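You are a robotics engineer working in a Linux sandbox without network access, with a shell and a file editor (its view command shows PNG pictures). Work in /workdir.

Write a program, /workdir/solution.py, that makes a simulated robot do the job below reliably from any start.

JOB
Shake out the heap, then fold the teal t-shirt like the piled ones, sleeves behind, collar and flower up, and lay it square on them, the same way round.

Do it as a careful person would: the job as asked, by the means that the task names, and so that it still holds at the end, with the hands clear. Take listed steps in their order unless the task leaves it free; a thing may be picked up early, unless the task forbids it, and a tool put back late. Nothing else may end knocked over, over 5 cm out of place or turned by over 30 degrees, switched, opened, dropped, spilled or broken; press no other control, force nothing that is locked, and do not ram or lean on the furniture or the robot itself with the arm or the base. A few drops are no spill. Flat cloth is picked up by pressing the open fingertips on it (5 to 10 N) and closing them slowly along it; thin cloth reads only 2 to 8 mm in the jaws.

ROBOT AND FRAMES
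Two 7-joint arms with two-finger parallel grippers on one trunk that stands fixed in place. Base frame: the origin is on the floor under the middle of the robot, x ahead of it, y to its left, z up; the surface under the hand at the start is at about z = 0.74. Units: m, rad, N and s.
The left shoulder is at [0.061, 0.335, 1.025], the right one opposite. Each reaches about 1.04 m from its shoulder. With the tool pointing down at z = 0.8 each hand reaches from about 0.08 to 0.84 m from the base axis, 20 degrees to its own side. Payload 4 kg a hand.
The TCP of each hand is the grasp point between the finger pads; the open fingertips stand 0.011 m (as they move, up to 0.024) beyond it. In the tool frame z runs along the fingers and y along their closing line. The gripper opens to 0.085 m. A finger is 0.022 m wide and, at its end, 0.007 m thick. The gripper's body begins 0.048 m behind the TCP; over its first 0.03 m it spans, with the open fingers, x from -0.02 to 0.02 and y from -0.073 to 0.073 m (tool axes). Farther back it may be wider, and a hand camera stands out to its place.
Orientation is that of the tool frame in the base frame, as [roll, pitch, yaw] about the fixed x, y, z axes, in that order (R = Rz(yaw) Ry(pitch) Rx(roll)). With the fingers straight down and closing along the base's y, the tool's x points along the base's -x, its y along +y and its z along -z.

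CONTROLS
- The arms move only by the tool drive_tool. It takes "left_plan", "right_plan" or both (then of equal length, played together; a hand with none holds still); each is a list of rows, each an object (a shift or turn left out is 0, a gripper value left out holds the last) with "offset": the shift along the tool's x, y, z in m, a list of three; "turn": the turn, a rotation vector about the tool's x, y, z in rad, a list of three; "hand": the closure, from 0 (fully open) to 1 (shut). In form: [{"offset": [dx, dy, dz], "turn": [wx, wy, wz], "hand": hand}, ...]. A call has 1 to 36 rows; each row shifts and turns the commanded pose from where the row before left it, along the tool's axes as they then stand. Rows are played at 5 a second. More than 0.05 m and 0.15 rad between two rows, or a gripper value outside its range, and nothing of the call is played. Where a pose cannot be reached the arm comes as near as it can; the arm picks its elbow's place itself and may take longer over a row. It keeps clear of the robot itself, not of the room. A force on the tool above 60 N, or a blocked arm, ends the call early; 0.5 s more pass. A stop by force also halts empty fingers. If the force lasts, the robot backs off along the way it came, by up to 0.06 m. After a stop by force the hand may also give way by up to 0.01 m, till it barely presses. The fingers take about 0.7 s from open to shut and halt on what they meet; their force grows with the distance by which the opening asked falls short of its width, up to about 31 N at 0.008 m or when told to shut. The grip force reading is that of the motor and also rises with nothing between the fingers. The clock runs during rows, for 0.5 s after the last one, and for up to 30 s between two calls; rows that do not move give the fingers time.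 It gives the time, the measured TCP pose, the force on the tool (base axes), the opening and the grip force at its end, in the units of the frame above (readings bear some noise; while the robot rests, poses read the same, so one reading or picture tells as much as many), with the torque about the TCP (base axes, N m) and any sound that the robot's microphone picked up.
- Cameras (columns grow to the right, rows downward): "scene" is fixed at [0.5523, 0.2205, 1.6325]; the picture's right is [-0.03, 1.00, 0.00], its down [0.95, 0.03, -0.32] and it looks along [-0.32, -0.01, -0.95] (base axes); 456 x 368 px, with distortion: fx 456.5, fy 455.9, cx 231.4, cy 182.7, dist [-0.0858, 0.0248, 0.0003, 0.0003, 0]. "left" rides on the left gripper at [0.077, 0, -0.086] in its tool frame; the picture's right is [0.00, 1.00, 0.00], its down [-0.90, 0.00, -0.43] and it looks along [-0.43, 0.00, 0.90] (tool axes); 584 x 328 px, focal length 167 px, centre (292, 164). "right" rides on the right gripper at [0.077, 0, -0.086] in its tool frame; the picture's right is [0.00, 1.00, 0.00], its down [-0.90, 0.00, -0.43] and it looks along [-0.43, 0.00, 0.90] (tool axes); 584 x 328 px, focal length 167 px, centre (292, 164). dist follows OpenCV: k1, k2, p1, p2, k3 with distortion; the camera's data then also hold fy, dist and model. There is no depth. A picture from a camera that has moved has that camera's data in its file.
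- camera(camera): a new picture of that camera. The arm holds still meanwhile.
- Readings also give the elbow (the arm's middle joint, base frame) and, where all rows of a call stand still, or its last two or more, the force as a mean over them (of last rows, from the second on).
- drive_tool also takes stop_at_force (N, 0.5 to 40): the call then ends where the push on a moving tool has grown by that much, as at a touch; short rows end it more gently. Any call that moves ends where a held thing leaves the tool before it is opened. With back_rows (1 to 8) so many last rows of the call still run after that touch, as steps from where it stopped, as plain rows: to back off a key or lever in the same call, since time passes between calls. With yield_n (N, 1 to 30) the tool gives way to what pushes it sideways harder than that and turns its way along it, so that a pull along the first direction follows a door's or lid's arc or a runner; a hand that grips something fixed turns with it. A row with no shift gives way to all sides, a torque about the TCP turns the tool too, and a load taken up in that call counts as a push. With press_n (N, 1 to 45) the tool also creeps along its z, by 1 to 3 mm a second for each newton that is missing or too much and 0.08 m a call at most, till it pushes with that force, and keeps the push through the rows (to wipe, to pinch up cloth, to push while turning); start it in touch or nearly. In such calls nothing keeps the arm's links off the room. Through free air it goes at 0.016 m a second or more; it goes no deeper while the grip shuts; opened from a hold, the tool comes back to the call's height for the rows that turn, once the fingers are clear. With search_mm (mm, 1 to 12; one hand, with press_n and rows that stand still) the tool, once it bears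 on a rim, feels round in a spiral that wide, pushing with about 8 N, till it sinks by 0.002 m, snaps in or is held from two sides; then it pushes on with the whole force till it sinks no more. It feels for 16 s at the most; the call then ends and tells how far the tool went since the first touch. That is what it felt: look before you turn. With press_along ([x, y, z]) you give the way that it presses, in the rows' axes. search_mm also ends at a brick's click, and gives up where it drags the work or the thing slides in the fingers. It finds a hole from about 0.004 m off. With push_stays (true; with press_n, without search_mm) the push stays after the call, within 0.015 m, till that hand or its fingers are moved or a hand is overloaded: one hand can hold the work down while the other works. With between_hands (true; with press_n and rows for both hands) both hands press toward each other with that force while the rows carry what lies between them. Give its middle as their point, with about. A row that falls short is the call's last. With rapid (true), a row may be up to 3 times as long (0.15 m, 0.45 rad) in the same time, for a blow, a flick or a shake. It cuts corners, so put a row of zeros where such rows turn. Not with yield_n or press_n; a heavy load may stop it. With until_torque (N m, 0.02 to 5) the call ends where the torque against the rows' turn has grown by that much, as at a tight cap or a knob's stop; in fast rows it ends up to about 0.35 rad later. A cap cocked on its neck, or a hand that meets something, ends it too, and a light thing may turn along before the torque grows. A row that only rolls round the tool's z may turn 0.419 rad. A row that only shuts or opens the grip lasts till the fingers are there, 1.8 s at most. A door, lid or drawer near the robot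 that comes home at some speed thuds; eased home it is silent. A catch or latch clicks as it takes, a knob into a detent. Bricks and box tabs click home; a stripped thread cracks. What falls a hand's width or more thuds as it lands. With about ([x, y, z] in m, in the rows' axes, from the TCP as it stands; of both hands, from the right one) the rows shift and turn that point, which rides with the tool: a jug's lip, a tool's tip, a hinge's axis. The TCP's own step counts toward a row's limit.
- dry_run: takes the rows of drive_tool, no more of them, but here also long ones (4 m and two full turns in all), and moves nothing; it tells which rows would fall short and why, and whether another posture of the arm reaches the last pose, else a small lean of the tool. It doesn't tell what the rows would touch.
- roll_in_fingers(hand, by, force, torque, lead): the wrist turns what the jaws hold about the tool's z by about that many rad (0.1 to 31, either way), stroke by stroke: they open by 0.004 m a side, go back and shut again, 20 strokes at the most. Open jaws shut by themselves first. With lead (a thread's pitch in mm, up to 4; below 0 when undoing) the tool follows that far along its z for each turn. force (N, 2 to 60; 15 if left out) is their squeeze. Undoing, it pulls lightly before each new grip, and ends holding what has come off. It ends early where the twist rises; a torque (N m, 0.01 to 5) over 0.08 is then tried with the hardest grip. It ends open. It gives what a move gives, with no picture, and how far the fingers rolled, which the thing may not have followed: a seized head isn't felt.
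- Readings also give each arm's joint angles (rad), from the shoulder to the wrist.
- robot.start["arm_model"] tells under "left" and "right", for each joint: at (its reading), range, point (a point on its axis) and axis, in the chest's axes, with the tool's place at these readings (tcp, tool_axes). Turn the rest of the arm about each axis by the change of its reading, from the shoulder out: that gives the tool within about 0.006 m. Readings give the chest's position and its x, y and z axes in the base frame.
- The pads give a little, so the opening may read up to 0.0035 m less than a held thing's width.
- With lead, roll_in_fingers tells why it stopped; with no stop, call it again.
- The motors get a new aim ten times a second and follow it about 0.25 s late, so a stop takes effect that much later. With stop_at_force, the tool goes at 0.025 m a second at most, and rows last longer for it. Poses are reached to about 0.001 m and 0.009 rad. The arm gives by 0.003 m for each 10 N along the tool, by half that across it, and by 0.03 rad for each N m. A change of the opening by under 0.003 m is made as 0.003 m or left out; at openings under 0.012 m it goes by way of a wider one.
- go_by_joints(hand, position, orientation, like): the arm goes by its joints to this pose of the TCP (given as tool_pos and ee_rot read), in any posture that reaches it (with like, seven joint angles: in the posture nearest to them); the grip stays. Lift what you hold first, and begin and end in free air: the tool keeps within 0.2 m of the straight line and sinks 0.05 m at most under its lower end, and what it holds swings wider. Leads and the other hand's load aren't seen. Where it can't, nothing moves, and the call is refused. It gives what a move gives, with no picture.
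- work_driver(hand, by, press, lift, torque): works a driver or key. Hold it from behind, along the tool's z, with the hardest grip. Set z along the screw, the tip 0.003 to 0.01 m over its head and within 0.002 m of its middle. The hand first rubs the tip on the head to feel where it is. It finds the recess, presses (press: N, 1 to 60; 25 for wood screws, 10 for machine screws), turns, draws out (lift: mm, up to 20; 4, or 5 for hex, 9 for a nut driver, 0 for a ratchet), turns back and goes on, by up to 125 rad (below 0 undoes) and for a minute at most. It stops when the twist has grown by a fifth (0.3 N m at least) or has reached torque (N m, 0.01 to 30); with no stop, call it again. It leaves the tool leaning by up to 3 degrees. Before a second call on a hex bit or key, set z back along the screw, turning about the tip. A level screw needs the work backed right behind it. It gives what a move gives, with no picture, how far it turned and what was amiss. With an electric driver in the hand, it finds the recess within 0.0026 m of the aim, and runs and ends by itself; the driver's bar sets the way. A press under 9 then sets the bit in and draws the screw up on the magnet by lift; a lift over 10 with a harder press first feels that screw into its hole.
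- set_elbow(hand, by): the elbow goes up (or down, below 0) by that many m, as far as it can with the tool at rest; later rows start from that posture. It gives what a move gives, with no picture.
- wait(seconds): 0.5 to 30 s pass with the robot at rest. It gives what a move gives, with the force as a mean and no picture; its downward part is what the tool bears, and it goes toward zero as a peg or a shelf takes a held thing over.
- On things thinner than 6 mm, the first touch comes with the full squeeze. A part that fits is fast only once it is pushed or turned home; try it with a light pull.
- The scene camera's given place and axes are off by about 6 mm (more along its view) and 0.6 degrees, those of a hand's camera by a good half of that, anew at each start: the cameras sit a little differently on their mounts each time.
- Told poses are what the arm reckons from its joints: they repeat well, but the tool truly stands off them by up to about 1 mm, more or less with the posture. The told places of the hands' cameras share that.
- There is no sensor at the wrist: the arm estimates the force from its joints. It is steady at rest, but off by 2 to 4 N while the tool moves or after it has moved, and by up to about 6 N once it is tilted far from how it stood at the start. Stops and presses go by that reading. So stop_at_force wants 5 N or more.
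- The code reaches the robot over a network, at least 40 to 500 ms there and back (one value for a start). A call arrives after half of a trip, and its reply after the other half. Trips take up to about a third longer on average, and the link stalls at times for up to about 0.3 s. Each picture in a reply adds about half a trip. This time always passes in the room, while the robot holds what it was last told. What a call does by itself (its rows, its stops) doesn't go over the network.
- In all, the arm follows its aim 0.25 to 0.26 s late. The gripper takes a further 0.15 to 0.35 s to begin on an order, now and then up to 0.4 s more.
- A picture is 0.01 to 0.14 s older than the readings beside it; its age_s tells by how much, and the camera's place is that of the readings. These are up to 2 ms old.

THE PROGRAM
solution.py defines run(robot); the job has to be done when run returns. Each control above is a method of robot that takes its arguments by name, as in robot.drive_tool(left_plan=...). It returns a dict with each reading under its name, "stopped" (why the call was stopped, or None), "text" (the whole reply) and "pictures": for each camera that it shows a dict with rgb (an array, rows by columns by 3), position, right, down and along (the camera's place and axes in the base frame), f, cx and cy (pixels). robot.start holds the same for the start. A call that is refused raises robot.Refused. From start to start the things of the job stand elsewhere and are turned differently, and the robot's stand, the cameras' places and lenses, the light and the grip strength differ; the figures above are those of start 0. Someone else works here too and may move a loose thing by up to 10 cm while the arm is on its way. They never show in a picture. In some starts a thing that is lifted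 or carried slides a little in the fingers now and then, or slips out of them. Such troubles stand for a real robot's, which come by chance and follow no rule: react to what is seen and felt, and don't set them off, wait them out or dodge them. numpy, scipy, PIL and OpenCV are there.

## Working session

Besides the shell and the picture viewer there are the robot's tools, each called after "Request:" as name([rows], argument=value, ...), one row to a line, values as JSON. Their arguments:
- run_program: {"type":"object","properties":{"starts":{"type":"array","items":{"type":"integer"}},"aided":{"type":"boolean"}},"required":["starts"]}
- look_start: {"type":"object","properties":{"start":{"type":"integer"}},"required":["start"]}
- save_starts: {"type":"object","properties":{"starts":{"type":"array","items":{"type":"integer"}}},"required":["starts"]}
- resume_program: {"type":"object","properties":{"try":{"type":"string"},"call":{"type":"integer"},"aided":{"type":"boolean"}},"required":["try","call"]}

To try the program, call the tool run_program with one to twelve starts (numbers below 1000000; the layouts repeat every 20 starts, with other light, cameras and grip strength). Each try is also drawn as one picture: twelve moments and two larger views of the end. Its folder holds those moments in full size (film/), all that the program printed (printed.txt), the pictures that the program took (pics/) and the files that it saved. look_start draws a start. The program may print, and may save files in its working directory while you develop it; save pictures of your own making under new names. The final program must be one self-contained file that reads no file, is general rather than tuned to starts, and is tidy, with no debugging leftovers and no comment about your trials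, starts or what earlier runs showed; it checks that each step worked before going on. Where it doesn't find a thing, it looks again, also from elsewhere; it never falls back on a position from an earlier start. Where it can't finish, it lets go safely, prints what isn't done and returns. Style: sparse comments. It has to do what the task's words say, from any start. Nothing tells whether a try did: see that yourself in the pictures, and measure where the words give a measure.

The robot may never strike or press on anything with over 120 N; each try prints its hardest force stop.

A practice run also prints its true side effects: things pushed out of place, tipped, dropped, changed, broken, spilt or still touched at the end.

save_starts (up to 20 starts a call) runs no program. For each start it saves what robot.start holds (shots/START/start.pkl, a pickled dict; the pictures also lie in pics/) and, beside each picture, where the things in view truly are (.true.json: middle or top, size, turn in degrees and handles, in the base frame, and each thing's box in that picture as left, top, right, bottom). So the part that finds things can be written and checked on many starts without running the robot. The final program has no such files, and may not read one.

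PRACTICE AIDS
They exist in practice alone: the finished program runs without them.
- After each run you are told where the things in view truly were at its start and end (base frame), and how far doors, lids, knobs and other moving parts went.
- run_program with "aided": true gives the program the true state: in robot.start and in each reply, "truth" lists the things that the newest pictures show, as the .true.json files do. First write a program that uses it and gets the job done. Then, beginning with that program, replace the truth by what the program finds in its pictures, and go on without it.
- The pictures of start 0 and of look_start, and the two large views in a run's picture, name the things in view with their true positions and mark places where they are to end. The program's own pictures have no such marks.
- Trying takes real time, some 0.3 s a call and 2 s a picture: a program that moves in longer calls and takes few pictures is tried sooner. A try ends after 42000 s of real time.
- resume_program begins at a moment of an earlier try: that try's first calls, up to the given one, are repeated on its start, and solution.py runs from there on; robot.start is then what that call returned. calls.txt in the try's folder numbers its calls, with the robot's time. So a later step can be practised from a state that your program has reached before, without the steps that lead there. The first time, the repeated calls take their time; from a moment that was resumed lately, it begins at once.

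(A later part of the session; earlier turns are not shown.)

```bash
cd /workdir; grep "^# placed\|^# setback\|False$\|^# pile \[" runs/014_*/log.txt | grep -v petals | cut -c10-; python3 dev/fin.py /tmp/fin.png runs/014_*
```

```text
start202/log.txt:# pile [0.442, -0.295] 4.284 0.216 0.182 0.042
start202/log.txt:# pile [0.442, -0.295] 4.216 0.218 0.181 0.042
start202/log.txt:# placed -0.119 0.1 -0.09 0.111 beyond 0.021 excess 0.02 0.004 -0.004 bulge 0.007
start204/log.txt:# pile [0.459, -0.194] 3.777 0.218 0.182 0.044
start204/log.txt:# pile [0.464, -0.181] 2.99 0.217 0.183 0.044
start204/log.txt:# placed -0.117 0.106 -0.092 0.091 beyond 0.008 excess 0.006 0.017 -0.006 bulge 0.004
start205/log.txt:# pile [0.459, -0.129] -12.217 0.216 0.181 0.047
start205/log.txt:# pile [0.459, -0.128] -12.099 0.215 0.181 0.047
start205/log.txt:# placed -0.123 0.098 -0.09 0.091 beyond 0.015 excess 0.006 -0.013 -0.008 bulge 0.007
start206/log.txt:# pile [0.469, -0.144] -17.241 0.217 0.182 0.046
start206/log.txt:# pile [0.469, -0.144] -17.372 0.217 0.182 0.046
start206/log.txt:# placed -0.115 0.108 -0.098 0.095 beyond 0.007 excess 0.012 0.007 -0.007 bulge 0.003
start208/log.txt:# pile [0.403, -0.189] 3.199 0.217 0.182 0.041
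start208/log.txt:# pile [0.404, -0.189] 3.553 0.217 0.181 0.041
start208/log.txt:# placed -0.119 0.11 -0.088 0.095 beyond 0.01 excess 0.012 0.012 -0.012 bulge 0.004
start209/log.txt:# pile [0.423, -0.301] -7.104 0.218 0.181 0.048
start209/log.txt:# pile [0.422, -0.301] -6.625 0.218 0.181 0.048
start209/log.txt:# placed -0.116 0.115 -0.095 0.091 beyond 0.008 excess 0.013 0.007 -0.012 bulge 0.004
```

View /tmp/fin.png

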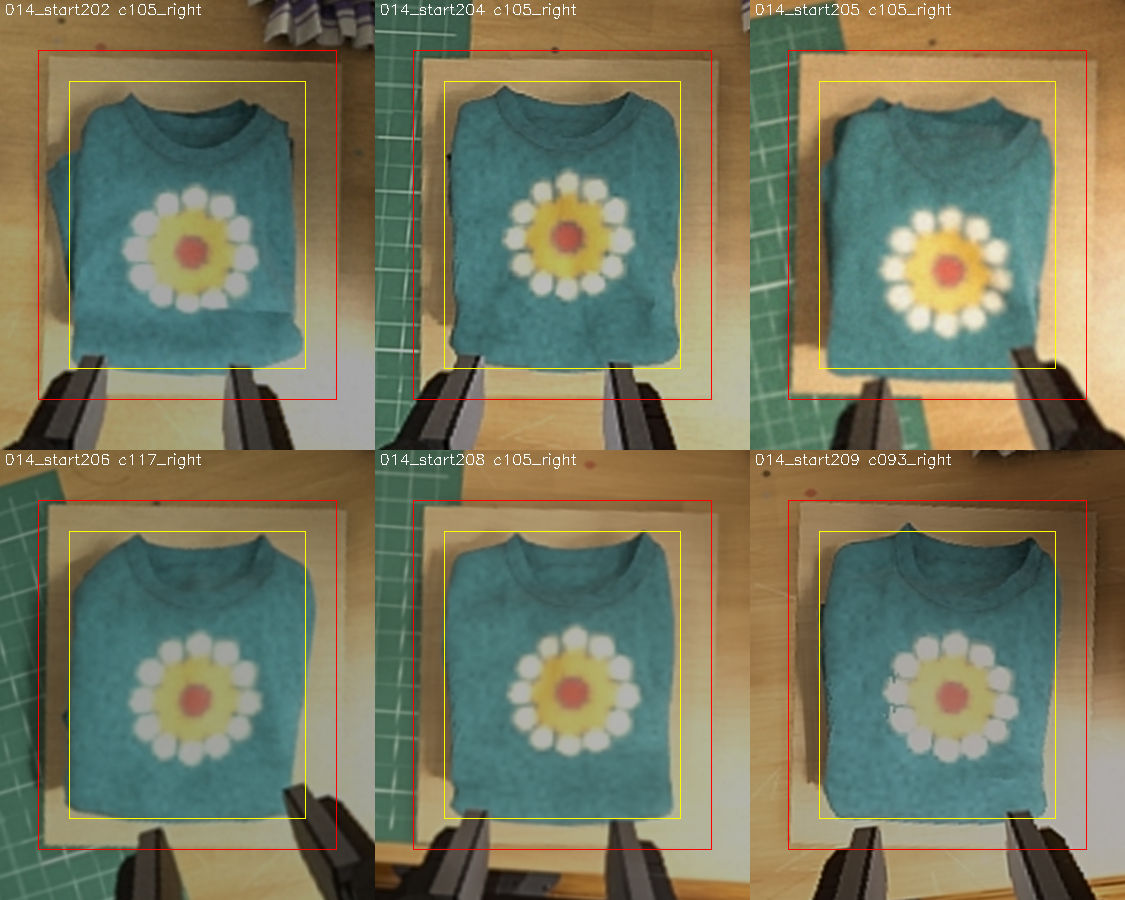

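```bash
cd /workdir; grep "^# " runs/014_start204/log.txt | cut -c1-200; echo; grep "^# " runs/014_start202/log.txt | cut -c1-200; ls runs/014_start202/film
```

```text
# options None {'real': 16000, 'blind': True}
# pile [0.459, -0.194] 3.777 0.218 0.182 0.044
# pile seen [-0.001, 0.0]
# body 0.889 0.147 0.201 317.49 [0.361, 0.369]
# drift left [0.002, -0.002] 0.03
# drift right [-0.002, -0.0] 0.016
# stretched 0.372 0.441
# pile seen [-0.001, -0.001]
# body 0.906 0.318 0.427 112.545 [0.404, 0.054]
# drift left [0.01, -0.002] 0.04
# drift right [-0.0, 0.004] 0.017
# stretched 0.294 0.336
# pile seen [-0.001, -0.0]
# body 0.956 0.313 0.404 76.897 [0.386, -0.022]
# petals 0 0 0 0.404 False
# ready? 0.404 0.3 0.022
# hem face down left far
# drift left [-0.004, 0.002] 0.022
# drift right [-0.008, 0.008] 0.044
# stretched 0.253 0.272
# pile seen [0.004, 0.012]
# body 0.986 0.323 0.426 101.165 [0.528, 0.011]
# petals 0 0 0 0.426 False
# ready? 0.426 0.319 0.008
# side -1 {left: [0.332, -0.203], right: [0.017, -0.144]} {left: [-0.195, -0.039], right: [-0.096, -0.019]}
# drift left [-0.002, 0.002] 0.017
# drift right [-0.004, -0.0] 0.016
# pile seen [0.004, 0.012]
# folded 0.964 0.237 0.422 101.562 [0.504, 0.007] [0.233, 0.236, 0.24, 0.24, 0.244, 0.248, 0.244, 0.243, 0.255, 0.264, 0.275, 0.275, 0.223]
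# check the first side is folded badly True
# side 1 {left: [0.347, 0.124], right: [0.023, 0.101]} {left: [0.129, 0.026], right: [0.082, 0.017]}
# drift left [-0.004, 0.004] 0.018
# drift right [-0.006, -0.0] 0.023
# pile seen [0.004, 0.012]
# folded 0.946 0.181 0.427 101.162 [0.521, 0.005] [0.174, 0.18, 0.183, 0.187, 0.19, 0.189, 0.187, 0.187, 0.185, 0.184, 0.184, 0.182, 0.178]
# check the sides are folded badly True
# drift left [-0.002, -0.0] 0.018
# drift right [-0.0, 0.004] 0.015
# pile seen [0.004, 0.012]
# folded 0.961 0.188 0.211 96.712 [0.475, 0.204] [0.192, 0.188, 0.187, 0.186, 0.185, 0.184]
# check the hem is folded badly True
# pile [0.464, -0.181] 2.99 0.217 0.183 0.044
# drift left [0.002, 0.002] 0.018
# drift right [0.002, 0.006] 0.015
# placed -0.117 0.106 -0.092 0.091 beyond 0.008 excess 0.006 0.017 -0.006 bulge 0.004
# check the shirt lies askew on the pile True
# END None

# options None {'real': 16000, 'blind': True}
# pile [0.442, -0.295] 4.284 0.216 0.182 0.042
# pile seen [-0.001, -0.0]
# body 0.892 0.149 0.2 315.043 [0.368, 0.375]
# drift left [-0.004, -0.002] 0.024
# drift right [-0.0, -0.002] 0.021
# stretched 0.396 0.478
# pile seen [-0.001, -0.0]
# body 0.784 0.161 0.474 101.317 [0.368, 0.011]
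# drift left [-0.006, -0.002] 0.02
# drift right [-0.006, 0.004] 0.013
# stretched 0.279 0.35
# pile seen [-0.0, 0.0]
# body 0.981 0.298 0.422 90.895 [0.438, -0.029]
# petals 0 0 0 0.422 False
# ready? 0.422 0.29 0.014
# hem face down left far
# drift left [-0.004, -0.0] 0.018
# drift right [-0.002, 0.006] 0.024
# stretched 0.24 0.255
# pile seen [-0.0, -0.0]
# body 0.974 0.311 0.426 101.401 [0.538, 0.012]
# petals 0 0 0 0.426 False
# ready? 0.426 0.306 0.014
# side -1 {left: [0.309, -0.173], right: [0.011, -0.135]} {left: [-0.137, -0.028], right: [-0.077, -0.015]}
# drift left [-0.006, -0.002] 0.017
# drift right [-0.01, 0.002] 0.017
# pile seen [-0.0, 0.0]
# folded 0.952 0.231 0.418 102.833 [0.518, 0.006] [0.225, 0.228, 0.234, 0.237, 0.239, 0.241, 0.241, 0.244, 0.244, 0.253, 0.257, 0.257, 0.226]
# check the first side is folded badly True
# side 1 {left: [0.359, 0.098], right: [0.021, 0.098]} {left: [0.085, 0.019], right: [0.065, 0.015]}
# drift left [-0.004, -0.002] 0.013
# drift right [-0.006, -0.002] 0.023
# pile seen [-0.0, 0.0]
# folded 0.945 0.181 0.428 100.325 [0.525, 0.005] [0.176, 0.178, 0.184, 0.187, 0.19, 0.189, 0.19, 0.185, 0.185, 0.182, 0.18, 0.175, 0.171]
# check the sides are folded badly True
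# drift left [0.002, -0.0] 0.019
# drift right [-0.004, 0.002] 0.023
# pile seen [-0.0, -0.0]
# folded 0.944 0.184 0.21 95.456 [0.478, 0.208] [0.191, 0.188, 0.189, 0.177, 0.174, 0.168]
# check the hem is folded badly True
# pile [0.442, -0.295] 4.216 0.218 0.181 0.042
# drift left [-0.002, -0.0] 0.026
# drift right [-0.002, 0.006] 0.017
# placed -0.119 0.1 -0.09 0.111 beyond 0.021 excess 0.02 0.004 -0.004 bulge 0.007
# check the shirt lies askew on the pile True
# END None
00_0s.png
01_22s.png
02_36s.png
03_57s.png
04_77s.png
05_100s.png
06_112s.png
07_137s.png
08_167s.png
09_199s.png
10_229s.png
11_272s.png
```

View /workdir/runs/014_start202/film.png

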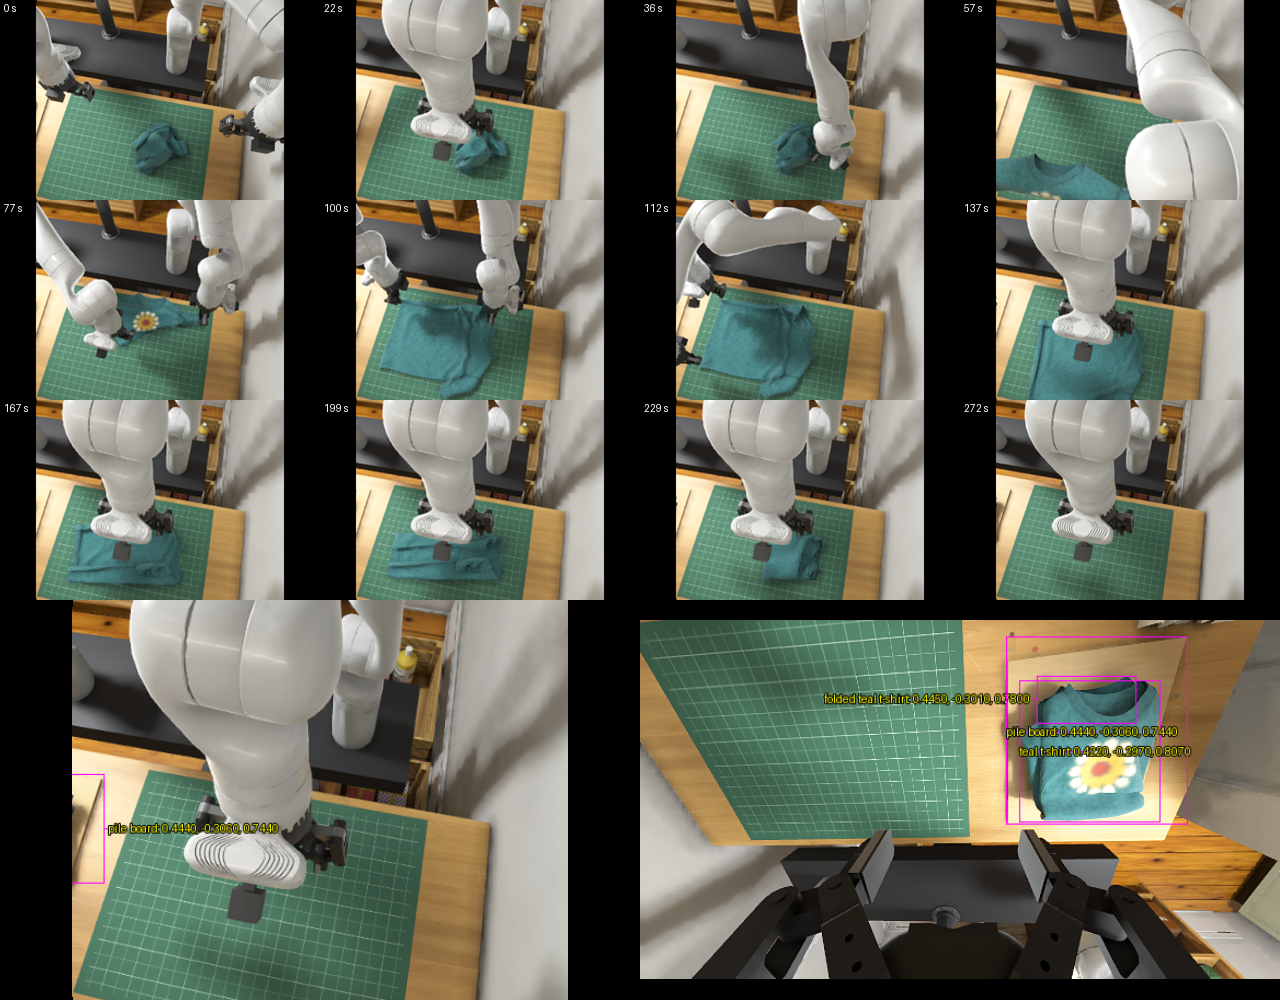

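```bash
cd /workdir; grep -n -A28 "^# hem face" runs/014_start204/log.txt | cut -c1-230; python3 - <<'EOF'
import cv2,glob,numpy as np
ims=[]
for d in sorted(glob.glob('/workdir/runs/014_*')):
    f=sorted(glob.glob(d+'/c*_right.png'))[-1]; im=cv2.imread(f)[40:290,170:420]
    im=cv2.resize(im,None,fx=2,fy=2,interpolation=cv2.INTER_CUBIC); cv2.putText(im,d[-3:],(5,20),0,0.7,(255,255,255),2); ims.append(im)
cv2.imwrite('/tmp/a.png',np.vstack([np.hstack(ims[:3]),np.hstack(ims[3:])]))
ims=[]
for d in sorted(glob.glob('/workdir/runs/014_*')):
    im=cv2.imread(d+'/film.png')[620:980,640:1280]; ims.append(im)
cv2.imwrite('/tmp/b.png',np.vstack([np.hstack(ims[i:i+2]) for i in (0,2,4)]))
EOF
```

```text
108:# hem face down left far
109-47 t=116.8 rt=2331 [lay_by_hem/pinch] drive_tool left_plan=7 right_plan=7 rapid=True
110-      l p=[0.506, -0.041, 0.875] err=[0, -1, 1],0.00 F=[0.4, 0.9, -0.7] w=0.0465 g=0.0 q=[0.6, 0.8, -0.1, 1.2, 0.1, 1.1, -0.5] e=[0.3, 0.16, 1.32]
111-      r p=[0.267, 0.017, 0.875] err=[-1, -1, 1],0.01 F=[-0.3, -0.3, 0.0] w=0.0465 g=0.1 q=[1.0, 0.4, -0.1, 1.9, 0.0, 0.8, -1.3] e=[0.17, -0.18, 1.4]
112-48 t=116.8 rt=2333 [lay_by_hem/pinch/drift] camera left
113-# drift left [-0.004, 0.002] 0.022
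114-49 t=116.8 rt=2335 [lay_by_hem/pinch/drift] camera right
115-# drift right [-0.008, 0.008] 0.044
116-50 t=123.1 rt=2365 [lay_by_hem/pinch] drive_tool left_plan=6 right_plan=6 stop_at_force=6 STOP stopped in row 6 (left hand): the force on the tool changed by as much as was asked; the commanded pose now li
117-      l p=[0.502, -0.039, 0.77] err=[0, -1, 6],0.00 F=[1.7, 1.8, 0.7] w=0.0465 g=0.1 q=[0.7, 0.9, -0.1, 1.3, 0.1, 0.9, -0.5] e=[0.33, 0.13, 1.28]
118-      r p=[0.259, 0.026, 0.769] err=[-1, -1, 5],0.01 F=[2.2, -1.0, -1.3] w=0.0465 g=0.1 q=[1.0, 0.7, -0.0, 2.0, 0.1, 0.5, -1.3] e=[0.2, -0.11, 1.35]
119-51 t=130.5 rt=2599 [lay_by_hem/pinch/press_shut] drive_tool left_plan=6 right_plan=6 press_n=7
120-      l p=[0.504, -0.04, 0.773] err=[2, -1, 2],0.01 F=[2.3, 1.6, 6.6] w=0.002 g=43.5 q=[0.7, 0.9, -0.1, 1.3, 0.1, 0.9, -0.5] e=[0.33, 0.13, 1.28]
121-      r p=[0.26, 0.027, 0.766] err=[1, 1, -3],0.02 F=[0.4, 2.2, 6.9] w=0.0056 g=7.1 q=[1.0, 0.7, -0.0, 2.0, 0.1, 0.5, -1.3] e=[0.2, -0.11, 1.35]
122-52 t=134.6 rt=2744 [lay_by_hem] drive_tool left_plan=9 right_plan=9 rapid=True
123-      l p=[0.655, 0.235, 1.203] err=[0, -2, -7],0.01 F=[1.9, 0.0, -1.4] w=0.002 g=43.9 q=[0.2, 0.5, 0.0, 0.8, -0.0, 1.5, -0.3] e=[0.26, 0.3, 1.4]
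124-      r p=[0.405, 0.206, 1.203] err=[1, 3, -7],0.01 F=[2.9, -0.2, -3.6] w=0.0036 g=43.7 q=[0.9, 0.5, -0.1, 0.7, 0.1, 1.4, -0.9] e=[0.19, -0.16, 1.39]
125-53 t=136.6 rt=2798 [lay_by_hem/stretch] drive_tool left_plan=30 right_plan=30 stop_at_force=5 STOP stopped in row 6 (left hand): the force on the tool changed by as much as was asked; the commanded pose now li
126-      l p=[0.674, 0.237, 1.203] err=[-130, -20, -7],0.32 F=[-1.8, 0.2, -1.8] w=0.002 g=44.0 q=[0.2, 0.5, 0.0, 0.8, -0.0, 1.5, -0.3] e=[0.26, 0.3, 1.4]
127-      r p=[0.386, 0.202, 1.203] err=[131, 19, -7],0.19 F=[5.3, -0.2, -2.3] w=0.0036 g=43.7 q=[1.0, 0.5, -0.1, 0.8, 0.1, 1.5, -0.9] e=[0.18, -0.16, 1.39]
128-# stretched 0.253 0.272
129-54 t=139.8 rt=2877 [lay_by_hem] drive_tool left_plan=11 right_plan=11
130-      l p=[0.619, 0.502, 1.179] err=[1, 0, -1],0.01 F=[2.3, -0.2, -0.7] w=0.002 g=43.8 q=[-0.2, 0.5, 0.1, 0.8, 0.1, 1.6, 0.2] e=[0.26, 0.37, 1.39]
131-      r p=[0.346, 0.475, 1.181] err=[-2, 1, 1],0.01 F=[2.4, 0.2, -3.3] w=0.0036 g=43.6 q=[1.2, 0.8, -0.1, 0.7, 0.1, 0.7, -1.2] e=[0.17, -0.06, 1.33]
132-55 t=143.3 rt=2973 [lay_by_hem] drive_tool left_plan=14 right_plan=14 rapid=True
133-      l p=[0.668, 0.049, 0.771] err=[4, 0, 0],0.01 F=[2.0, 0.9, -0.3] w=0.002 g=43.4 q=[0.4, 1.1, 0.0, 0.9, -0.0, 1.1, -0.5] e=[0.4, 0.17, 1.21]
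134-      r p=[0.388, 0.022, 0.772] err=[-5, 0, 1],0.01 F=[2.2, 0.4, 0.2] w=0.0033 g=44.2 q=[0.8, 0.8, -0.1, 1.7, 0.1, 0.7, -0.8] e=[0.28, -0.13, 1.33]
135-56 t=145.3 rt=3017 [lay_by_hem/let_go] drive_tool left_plan=3 right_plan=3
136-      l p=[0.668, 0.05, 0.831] err=[4, 0, 0],0.01 F=[1.5, 0.0, -0.6] w=0.036 g=0.1 q=[0.4, 1.1, 0.0, 0.8, -0.0, 1.3, -0.5] e=[0.39, 0.18, 1.23]
```

View /tmp/a.png

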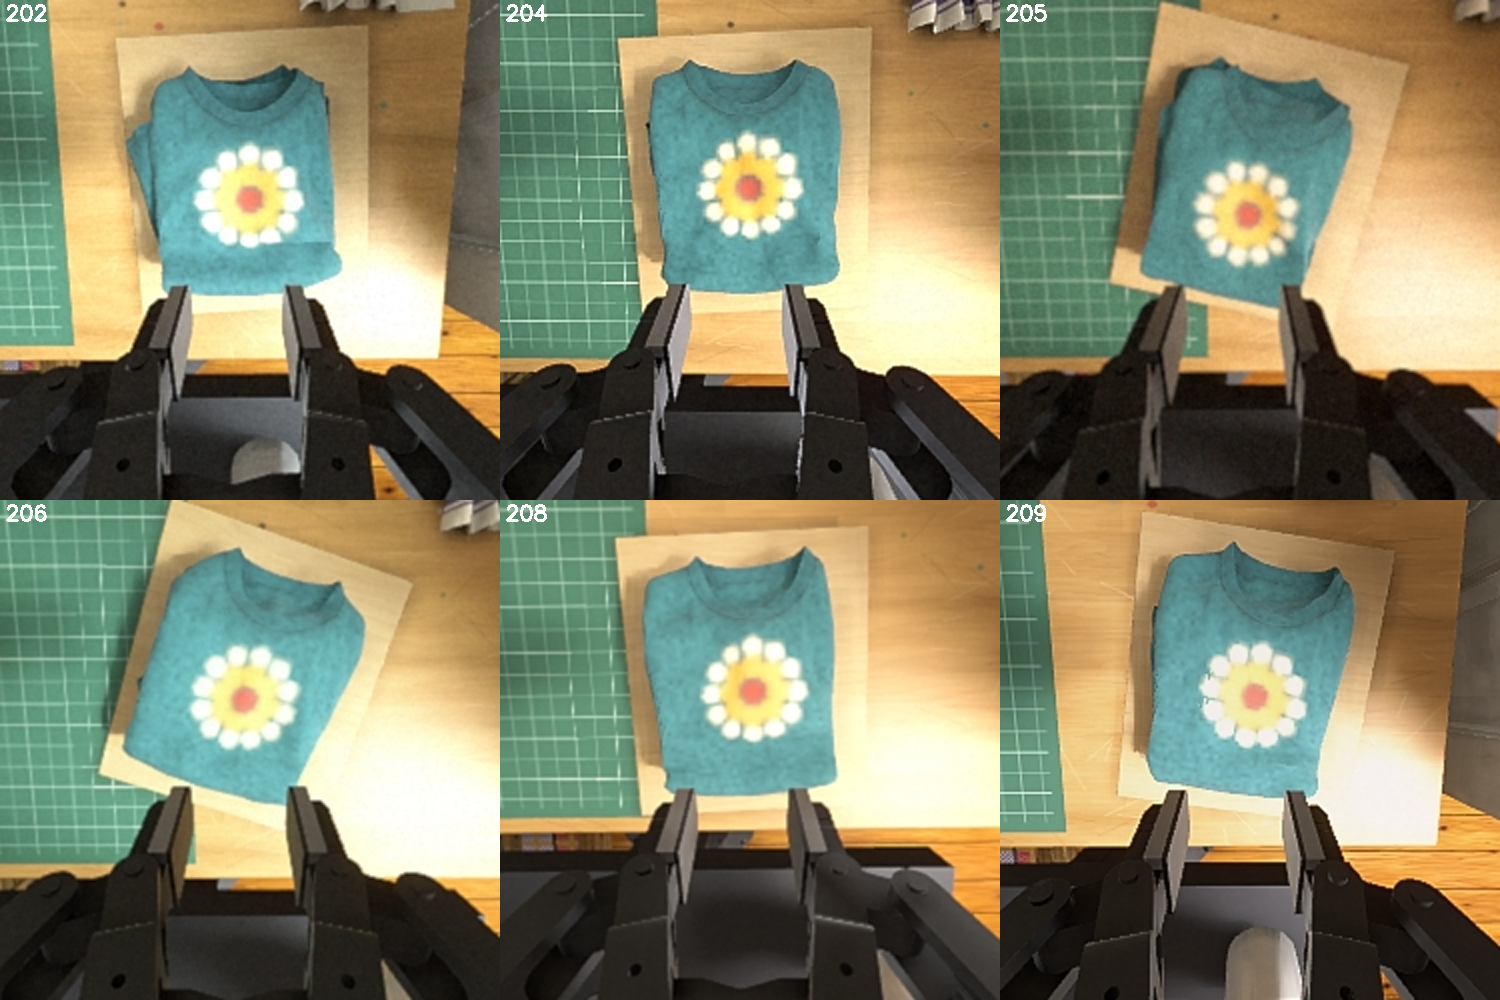

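View /tmp/b.png

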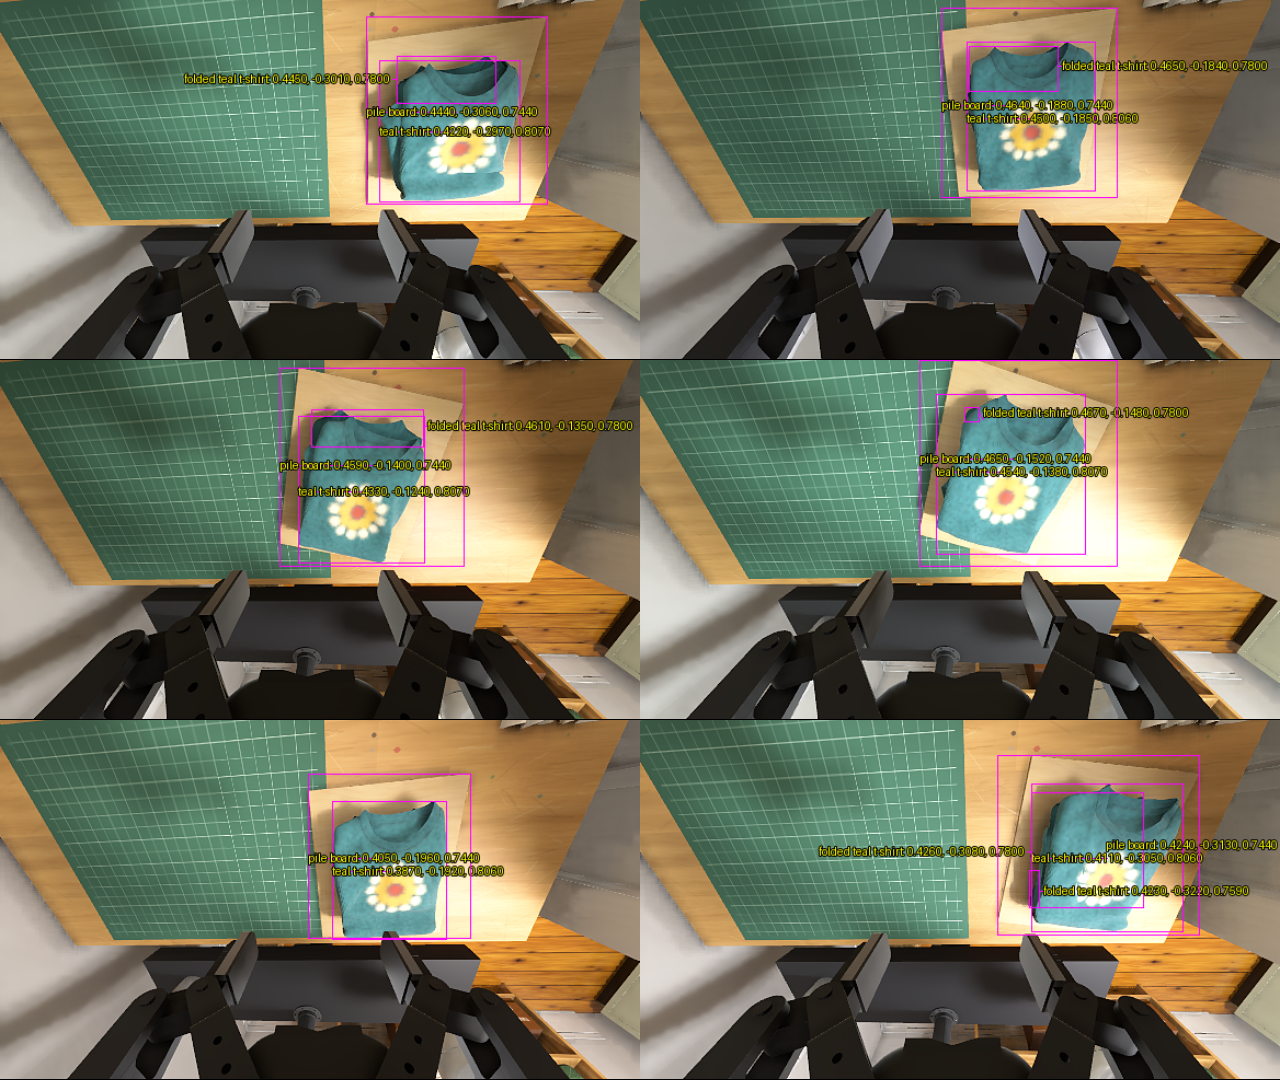

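```bash
cd /workdir; cat dev/om.py; cat dev/sv.sh; for d in runs/014_*; do grep "survey\] camera left" $d/log.txt | tail -4 | awk -v d=$d '{printf "%s/c%03d_left.png\n", d, $1}'; done > /tmp/l.txt; BOX=0.28,0.76,-0.05,0.5 python3 dev/om.py /tmp/a.png 4 0.0016 $(head -12 /tmp/l.txt) ; BOX=0.28,0.76,-0.05,0.5 python3 dev/om.py /tmp/b.png 4 0.0016 $(tail -12 /tmp/l.txt)
```

```text
import sys; sys.path.insert(0,'/workdir/dev')
from common import *
# om.py out cols res files... : top-down views with true corners
out,cols,res=sys.argv[1],int(sys.argv[2]),float(sys.argv[3]); ims=[]
import os
B=dict(zip(('x0','x1','y0','y1'),eval(os.environ.get('BOX','(0.2,0.8,-0.02,0.64)'))),res=res)
for f in sys.argv[4:]:
    p=load(f); im=ortho(p,float(os.environ.get('Z',0.745)),**B)
    im=np.clip(im*(150/max(60,np.percentile(im[...,1],70))),0,255).astype('u1')
    for x in np.arange(0.1,1,0.1):
        r=int((B['x1']-x)/res); cv2.putText(im,f'-{x:.1f}',(0,r+3),0,0.35,(255,255,0))
    for y in np.arange(-0.5,0.7,0.1):
        c=int((B['y1']-y)/res); cv2.putText(im,f'|{y:.1f}',(c-1,im.shape[0]-3),0,0.35,(255,255,0))
    for t in p.get('truth') or []:
        if t['name']=='teal t-shirt':
            for n,q in zip('HHSSN',t['own_corners']+[t['neck']]):
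                c=(int((B['y1']-q[1])/res),int((B['x1']-q[0])/res)); cv2.circle(im,c,2,(255,0,0),-1); cv2.putText(im,n,(c[0]+3,c[1]),0,0.4,(255,0,0))
    cv2.putText(im,f.split('start')[-1][:-4]+' '+p.get('tag',''),(2,12),0,0.42,(255,255,255),1); ims.append(im)
while len(ims)%cols: ims.append(np.zeros_like(ims[0]))
save(out,np.vstack([np.hstack(ims[i:i+cols]) for i in range(0,len(ims),cols)]))
#!/bin/bash
# sv.sh dir out [pattern] [cols] [res]: top views of the pictures whose log line matches
d=$1; pat=${3:-survey}
files=$(grep -E "camera" $d/log.txt | grep -E "\[.*($pat).*\]" | awk -v d=$d '{for(i=1;i<=NF;i++) if($i=="camera") printf "%s/c%03d_%s.png\n", d, $1, $(i+1)}')
BOX=${BOX:-"(0.2,0.82,-0.06,0.64)"} python3 /workdir/dev/om.py $2 ${4:-5} ${5:-0.0025} $files
```

View /tmp/a.png

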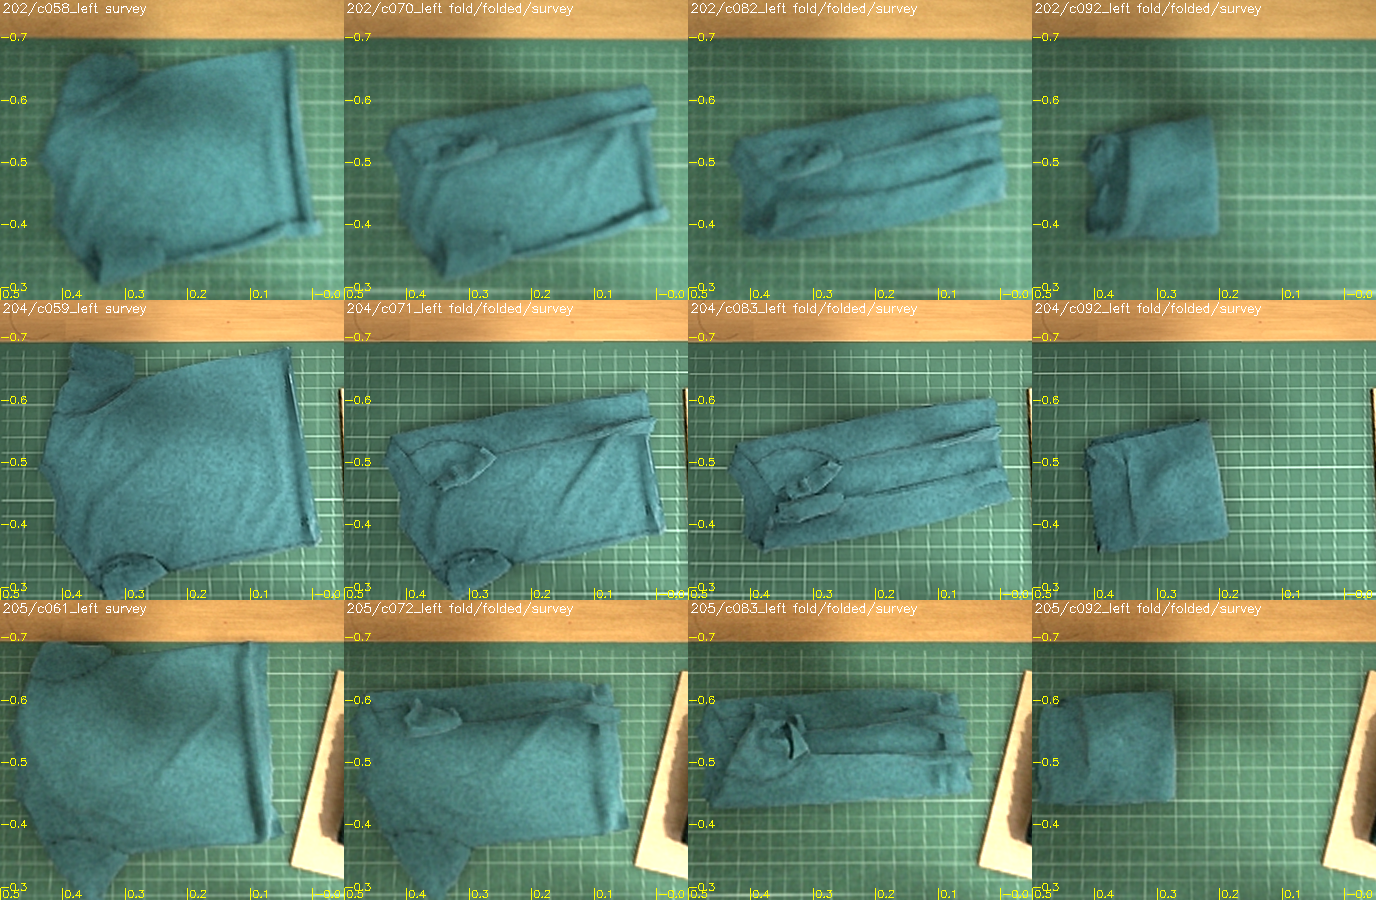

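View /tmp/b.png

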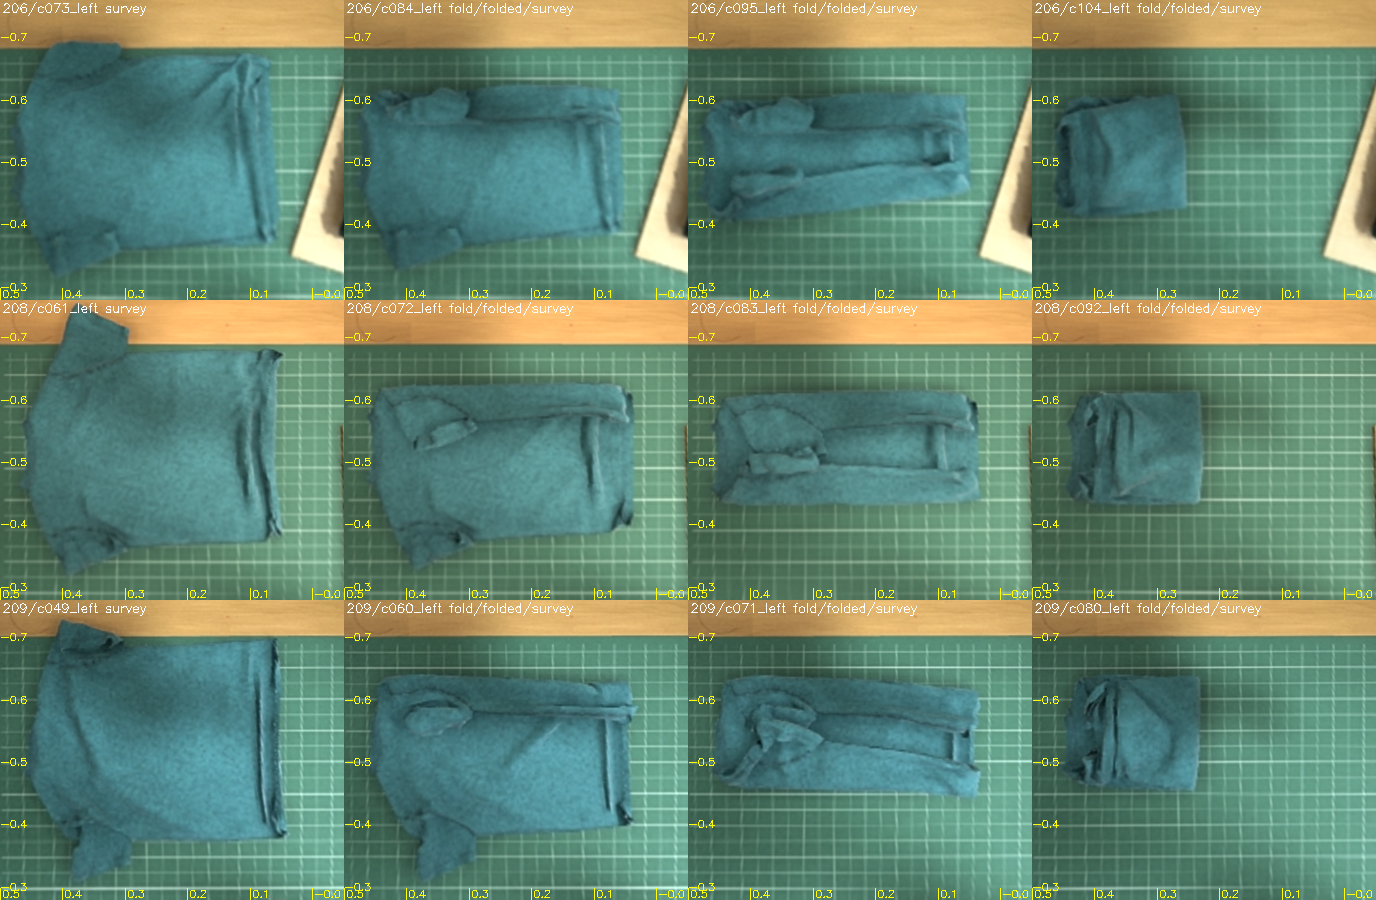

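```bash
cd /workdir; for d in runs/014_*; do echo $d; grep -A2 -E "\[(fold/pinch|place/pinch|place|fold/fold_over)\] drive" $d/log.txt | grep -v "^--" | cut -c1-112 | awk '/drive_tool/{printf "\n%s %s %s", $1,$4,$6} /^ +[lr] p=/{match($0,/w=[0-9.]+/); w=substr($0,RSTART,RLENGTH); match($0,/F=\[[^]]*\]/); f=substr($0,RSTART,RLENGTH); match($0,/p=\[[^]]*\]/); printf " | %s %s %s %s", $1, substr($0,RSTART,RLENGTH), f, w}'; echo; done
```

```text
runs/014_start202

83 [fold/pinch] left_plan=7 | l p=[0.596, 0.022, 0.878] F=[-1.0, -1.5, 0.3] w=0.0461 | r p=[0.448, 0.008, 0.877] F=[0.4, -1.7, 1.6] w=0.0463
86 [fold/pinch] left_plan=8 | l p=[0.598, 0.021, 0.771] F=[1.0, 1.8, 0.5] w=0.0041 | r p=[0.445, 0.01, 0.77] F=[-0.6, -0.2, -1.6] w=0.0048
87 [fold/fold_over] left_plan=16 | l p=[0.533, 0.374, 0.782] F=[-1.9, 1.2, 0.8] w=0.0041 | r p=[0.38, 0.362, 0.784] F=[-0.2, -2.1, -0.3] w=0.0048
95 [place] left_plan=5 | l p=[0.464, 0.29, 1.165] F=[1.5, 1.0, -1.8] w=0.0853 | r p=[0.429, -0.08, 1.04] F=[2.0, -0.3, -1.4] w=0.0848
96 [place/pinch] left_plan=6 | l p=[0.552, 0.227, 0.876] F=[0.8, 1.0, -0.6] w=0.0463 | r p=[0.401, 0.214, 0.877] F=[1.0, -1.2, 1.4] w=0.0461
99 [place/pinch] left_plan=8 | l p=[0.551, 0.227, 0.774] F=[0.3, -0.4, 2.5] w=0.0071 | r p=[0.399, 0.221, 0.775] F=[0.7, 0.1, 0.1] w=0.0084
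100 [place] left_plan=25 | l p=[0.593, -0.208, 1.044] F=[-0.4, 0.6, 0.7] w=0.0064 | r p=[0.601, -0.359, 1.041] F=[-0.4, -0.7, -1.9] w=0.0071
101 [place] left_plan=11 | l p=[0.357, -0.232, 0.842] F=[-0.8, 0.0, 2.4] w=0.0064 | r p=[0.366, -0.381, 0.842] F=[1.9, -1.5, 0.2] w=0.0071
103 [place] left_plan=9 | l p=[0.464, 0.291, 1.164] F=[-0.2, 0.0, 1.8] w=0.0364 | r p=[0.367, -0.444, 1.0] F=[1.7, -0.5, -0.4] w=0.0364
runs/014_start204

84 [fold/pinch] left_plan=7 | l p=[0.594, 0.027, 0.878] F=[1.0, 1.7, 0.7] w=0.0465 | r p=[0.446, 0.004, 0.876] F=[1.4, -1.1, -0.2] w=0.0459
87 [fold/pinch] left_plan=8 | l p=[0.591, 0.027, 0.77] F=[2.1, 1.2, 0.8] w=0.0043 | r p=[0.446, 0.008, 0.77] F=[2.2, 2.4, 1.6] w=0.0043
88 [fold/fold_over] left_plan=16 | l p=[0.522, 0.372, 0.783] F=[1.2, -0.5, 0.9] w=0.0043 | r p=[0.377, 0.354, 0.784] F=[3.0, -1.5, -1.2] w=0.0043
95 [place] left_plan=3 | l p=[0.466, 0.29, 1.165] F=[2.0, 1.3, -1.9] w=0.0851 | r p=[0.431, -0.079, 1.04] F=[3.2, -0.3, -0.8] w=0.0851
96 [place/pinch] left_plan=6 | l p=[0.55, 0.231, 0.875] F=[2.1, 1.5, 0.0] w=0.0465 | r p=[0.396, 0.203, 0.877] F=[1.6, -0.3, -2.1] w=0.0459
99 [place/pinch] left_plan=8 | l p=[0.553, 0.234, 0.774] F=[3.0, 0.8, 1.9] w=0.0076 | r p=[0.398, 0.209, 0.774] F=[1.6, 2.2, -1.5] w=0.0069
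100 [place] left_plan=22 | l p=[0.617, -0.096, 1.044] F=[0.4, 1.3, -0.9] w=0.0073 | r p=[0.623, -0.25, 1.044] F=[0.8, -0.5, -1.6] w=0.0063
101 [place] left_plan=11 | l p=[0.38, -0.114, 0.844] F=[3.4, 0.4, -2.0] w=0.0073 | r p=[0.386, -0.265, 0.845] F=[1.6, -0.4, -0.2] w=0.0063
103 [place] left_plan=8 | l p=[0.466, 0.289, 1.166] F=[0.2, -1.1, 0.7] w=0.036 | r p=[0.387, -0.329, 1.003] F=[1.6, 1.1, -0.1] w=0.0363
runs/014_start205

84 [fold/pinch] left_plan=7 | l p=[0.603, 0.084, 0.876] F=[0.2, -0.1, 0.4] w=0.0458 | r p=[0.465, 0.064, 0.875] F=[0.8, -0.3, 1.8] w=0.0465
87 [fold/pinch] left_plan=8 | l p=[0.604, 0.084, 0.77] F=[-0.5, -0.1, 1.9] w=0.0053 | r p=[0.465, 0.067, 0.77] F=[-1.2, 2.5, 2.4] w=0.008
88 [fold/fold_over] left_plan=16 | l p=[0.586, 0.431, 0.782] F=[-1.0, 0.9, 2.1] w=0.0053 | r p=[0.446, 0.412, 0.785] F=[-0.9, 0.7, 0.0] w=0.008
95 [place] left_plan=3 | l p=[0.465, 0.291, 1.164] F=[-0.9, -0.4, 0.5] w=0.0851 | r p=[0.43, -0.079, 1.04] F=[-0.7, -1.2, 1.8] w=0.0851
96 [place/pinch] left_plan=7 | l p=[0.598, 0.292, 0.876] F=[-1.7, -0.8, 0.2] w=0.0465 | r p=[0.455, 0.287, 0.878] F=[-0.1, 0.0, 1.2] w=0.0465
99 [place/pinch] left_plan=8 | l p=[0.598, 0.288, 0.774] F=[0.6, 0.8, 3.8] w=0.0073 | r p=[0.455, 0.289, 0.775] F=[0.1, 1.2, 0.5] w=0.0084
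100 [place] left_plan=23 | l p=[0.622, -0.089, 1.057] F=[-0.9, 1.0, -1.8] w=0.0066 | r p=[0.594, -0.228, 1.055] F=[0.5, -0.5, 1.9] w=0.008
101 [place] left_plan=11 | l p=[0.387, -0.043, 0.847] F=[-0.6, 0.1, -0.4] w=0.0066 | r p=[0.358, -0.181, 0.846] F=[0.4, -0.7, 1.8] w=0.008
103 [place] left_plan=7 | l p=[0.466, 0.29, 1.164] F=[-0.8, -0.3, 0.1] w=0.0357 | r p=[0.355, -0.245, 1.004] F=[-0.2, -0.6, 1.4] w=0.036
runs/014_start206

96 [fold/pinch] left_plan=7 | l p=[0.603, 0.074, 0.878] F=[-0.8, 1.4, 0.4] w=0.0464 | r p=[0.461, 0.064, 0.875] F=[-0.3, -0.3, -0.6] w=0.0464
99 [fold/pinch] left_plan=8 | l p=[0.607, 0.065, 0.77] F=[-1.3, 0.5, 0.3] w=0.0049 | r p=[0.47, 0.058, 0.769] F=[-0.3, 0.6, 2.6] w=0.0052
100 [fold/fold_over] left_plan=16 | l p=[0.576, 0.414, 0.782] F=[-1.9, 0.2, 2.0] w=0.0049 | r p=[0.44, 0.406, 0.781] F=[0.5, -0.5, 0.3] w=0.0049
107 [place] left_plan=3 | l p=[0.465, 0.29, 1.165] F=[0.6, -0.3, 1.5] w=0.0853 | r p=[0.43, -0.08, 1.04] F=[-0.3, 0.5, -0.2] w=0.0853
108 [place/pinch] left_plan=6 | l p=[0.591, 0.281, 0.876] F=[-0.3, 1.5, -0.1] w=0.0464 | r p=[0.438, 0.267, 0.874] F=[0.6, -0.1, -1.1] w=0.0464
111 [place/pinch] left_plan=8 | l p=[0.594, 0.278, 0.775] F=[0.3, 0.9, 5.1] w=0.0084 | r p=[0.449, 0.267, 0.773] F=[-0.4, 2.0, 1.7] w=0.0064
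112 [place] left_plan=23 | l p=[0.638, -0.121, 1.043] F=[0.2, 1.3, 0.7] w=0.0072 | r p=[0.594, -0.257, 1.042] F=[-1.8, 0.3, -0.5] w=0.0061
113 [place] left_plan=11 | l p=[0.414, -0.056, 0.847] F=[0.0, -0.1, 1.2] w=0.0072 | r p=[0.369, -0.192, 0.847] F=[-0.7, 0.9, -0.7] w=0.0061
115 [place] left_plan=7 | l p=[0.466, 0.289, 1.164] F=[0.2, 2.9, 0.3] w=0.0365 | r p=[0.365, -0.255, 1.005] F=[-1.4, 1.7, -0.4] w=0.036
runs/014_start208

84 [fold/pinch] left_plan=7 | l p=[0.595, 0.057, 0.876] F=[-1.1, 0.7, -0.5] w=0.0464 | r p=[0.453, 0.052, 0.876] F=[1.5, -0.9, -1.1] w=0.0464
87 [fold/pinch] left_plan=8 | l p=[0.595, 0.051, 0.77] F=[-1.2, 2.9, 2.4] w=0.0064 | r p=[0.453, 0.05, 0.77] F=[1.0, 0.9, 2.8] w=0.0045
88 [fold/fold_over] left_plan=16 | l p=[0.593, 0.384, 0.782] F=[-2.4, 2.1, 3.1] w=0.0056 | r p=[0.451, 0.383, 0.784] F=[1.9, -1.9, -0.3] w=0.0045
95 [place] left_plan=4 | l p=[0.465, 0.289, 1.165] F=[-3.2, 2.9, 1.3] w=0.0848 | r p=[0.429, -0.08, 1.041] F=[2.0, 0.1, -2.4] w=0.0848
96 [place/pinch] left_plan=7 | l p=[0.593, 0.245, 0.876] F=[-3.7, 0.2, -1.1] w=0.0461 | r p=[0.453, 0.246, 0.878] F=[-0.2, 0.6, -2.2] w=0.0461
99 [place/pinch] left_plan=8 | l p=[0.596, 0.244, 0.774] F=[-1.1, 1.0, 4.9] w=0.0072 | r p=[0.453, 0.25, 0.776] F=[2.8, 1.7, -0.1] w=0.008
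100 [place] left_plan=23 | l p=[0.55, -0.106, 1.044] F=[-1.5, 1.2, -1.4] w=0.0064 | r p=[0.561, -0.253, 1.043] F=[1.8, 1.3, 1.5] w=0.0077
101 [place] left_plan=11 | l p=[0.312, -0.125, 0.842] F=[-0.6, 0.1, 0.1] w=0.0064 | r p=[0.325, -0.27, 0.841] F=[3.8, 0.1, -1.7] w=0.0077
103 [place] left_plan=8 | l p=[0.464, 0.291, 1.165] F=[-1.5, 1.2, -0.1] w=0.0365 | r p=[0.325, -0.334, 0.999] F=[2.3, -0.4, -1.7] w=0.0365
runs/014_start209

72 [fold/pinch] left_plan=7 | l p=[0.606, 0.053, 0.878] F=[0.5, -0.1, -0.6] w=0.046 | r p=[0.463, 0.052, 0.876] F=[2.2, 0.0, -0.8] w=0.0464
75 [fold/pinch] left_plan=8 | l p=[0.604, 0.055, 0.769] F=[-0.6, 1.1, 0.0] w=0.004 | r p=[0.451, 0.058, 0.77] F=[1.0, 3.1, 0.9] w=0.0052
76 [fold/fold_over] left_plan=15 | l p=[0.618, 0.376, 0.783] F=[-0.1, -0.3, 1.6] w=0.004 | r p=[0.467, 0.38, 0.784] F=[2.4, 2.3, 2.8] w=0.0052
83 [place] left_plan=5 | l p=[0.465, 0.29, 1.165] F=[-0.2, 1.1, 0.2] w=0.0852 | r p=[0.43, -0.081, 1.041] F=[1.2, 2.1, 0.0] w=0.0848
84 [place/pinch] left_plan=7 | l p=[0.617, 0.249, 0.877] F=[0.7, 0.2, 0.0] w=0.0464 | r p=[0.469, 0.25, 0.877] F=[-1.1, 1.0, 0.3] w=0.046
87 [place/pinch] left_plan=8 | l p=[0.617, 0.247, 0.774] F=[-0.3, 1.2, 0.3] w=0.0076 | r p=[0.46, 0.254, 0.775] F=[0.6, 3.2, 2.3] w=0.0068
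88 [place] left_plan=26 | l p=[0.586, -0.241, 1.046] F=[0.9, 0.0, -1.2] w=0.0072 | r p=[0.564, -0.397, 1.044] F=[1.7, 2.3, 1.2] w=0.0064
89 [place] left_plan=11 | l p=[0.352, -0.218, 0.848] F=[0.8, -0.5, 0.5] w=0.0072 | r p=[0.331, -0.373, 0.848] F=[0.4, 2.2, 2.0] w=0.0064
91 [place] left_plan=9 | l p=[0.466, 0.289, 1.165] F=[0.3, 1.4, -0.4] w=0.036 | r p=[0.329, -0.436, 1.006] F=[-0.2, 1.7, -0.4] w=0.0364
```

```bash
cd /workdir; cat dev/sheet.py; python3 dev/sheet.py /tmp/a.png 2 $(for d in runs/014_start202 runs/014_start204; do grep "place/pinch/drift\] camera" $d/log.txt | awk -v d=$d '{printf "%s/c%03d_%s.png\n", d, $1, $6}'; done)
```

```text
import sys, glob, cv2, numpy as np, json, os
# sheet.py out cols scale files...
out, cols, sc = sys.argv[1], int(sys.argv[2]), float(sys.argv[3]); ims=[]
for f in sys.argv[4:]:
    im=cv2.imread(f); c=np.zeros((328,584,3),'u1')
    if im.shape[0]!=328: im=cv2.resize(im,(int(im.shape[1]*328/im.shape[0]),328),interpolation=cv2.INTER_AREA)
    c[:,:im.shape[1]]=im[:,:584]; c=cv2.resize(c,None,fx=sc,fy=sc,interpolation=cv2.INTER_AREA)
    try: tag=json.load(open(f.replace('.png','.json'))).get('tag','')
    except Exception: tag=''
    cv2.putText(c,f.split('start')[-1][:-4]+' '+tag,(2,12),0,0.42,(0,255,255),1); ims.append(c)
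while len(ims)%cols: ims.append(np.zeros_like(ims[0]))
cv2.imwrite(out,np.vstack([np.hstack(ims[i:i+cols]) for i in range(0,len(ims),cols)]))Traceback (most recent call last):
  File "/workdir/dev/sheet.py", line 3, in <module>
    out, cols, sc = sys.argv[1], int(sys.argv[2]), float(sys.argv[3]); ims=[]
                                                   ~~~~~^^^^^^^^^^^^^
ValueError: could not convert string to float: 'runs/014_start202/c097_left.png'
```

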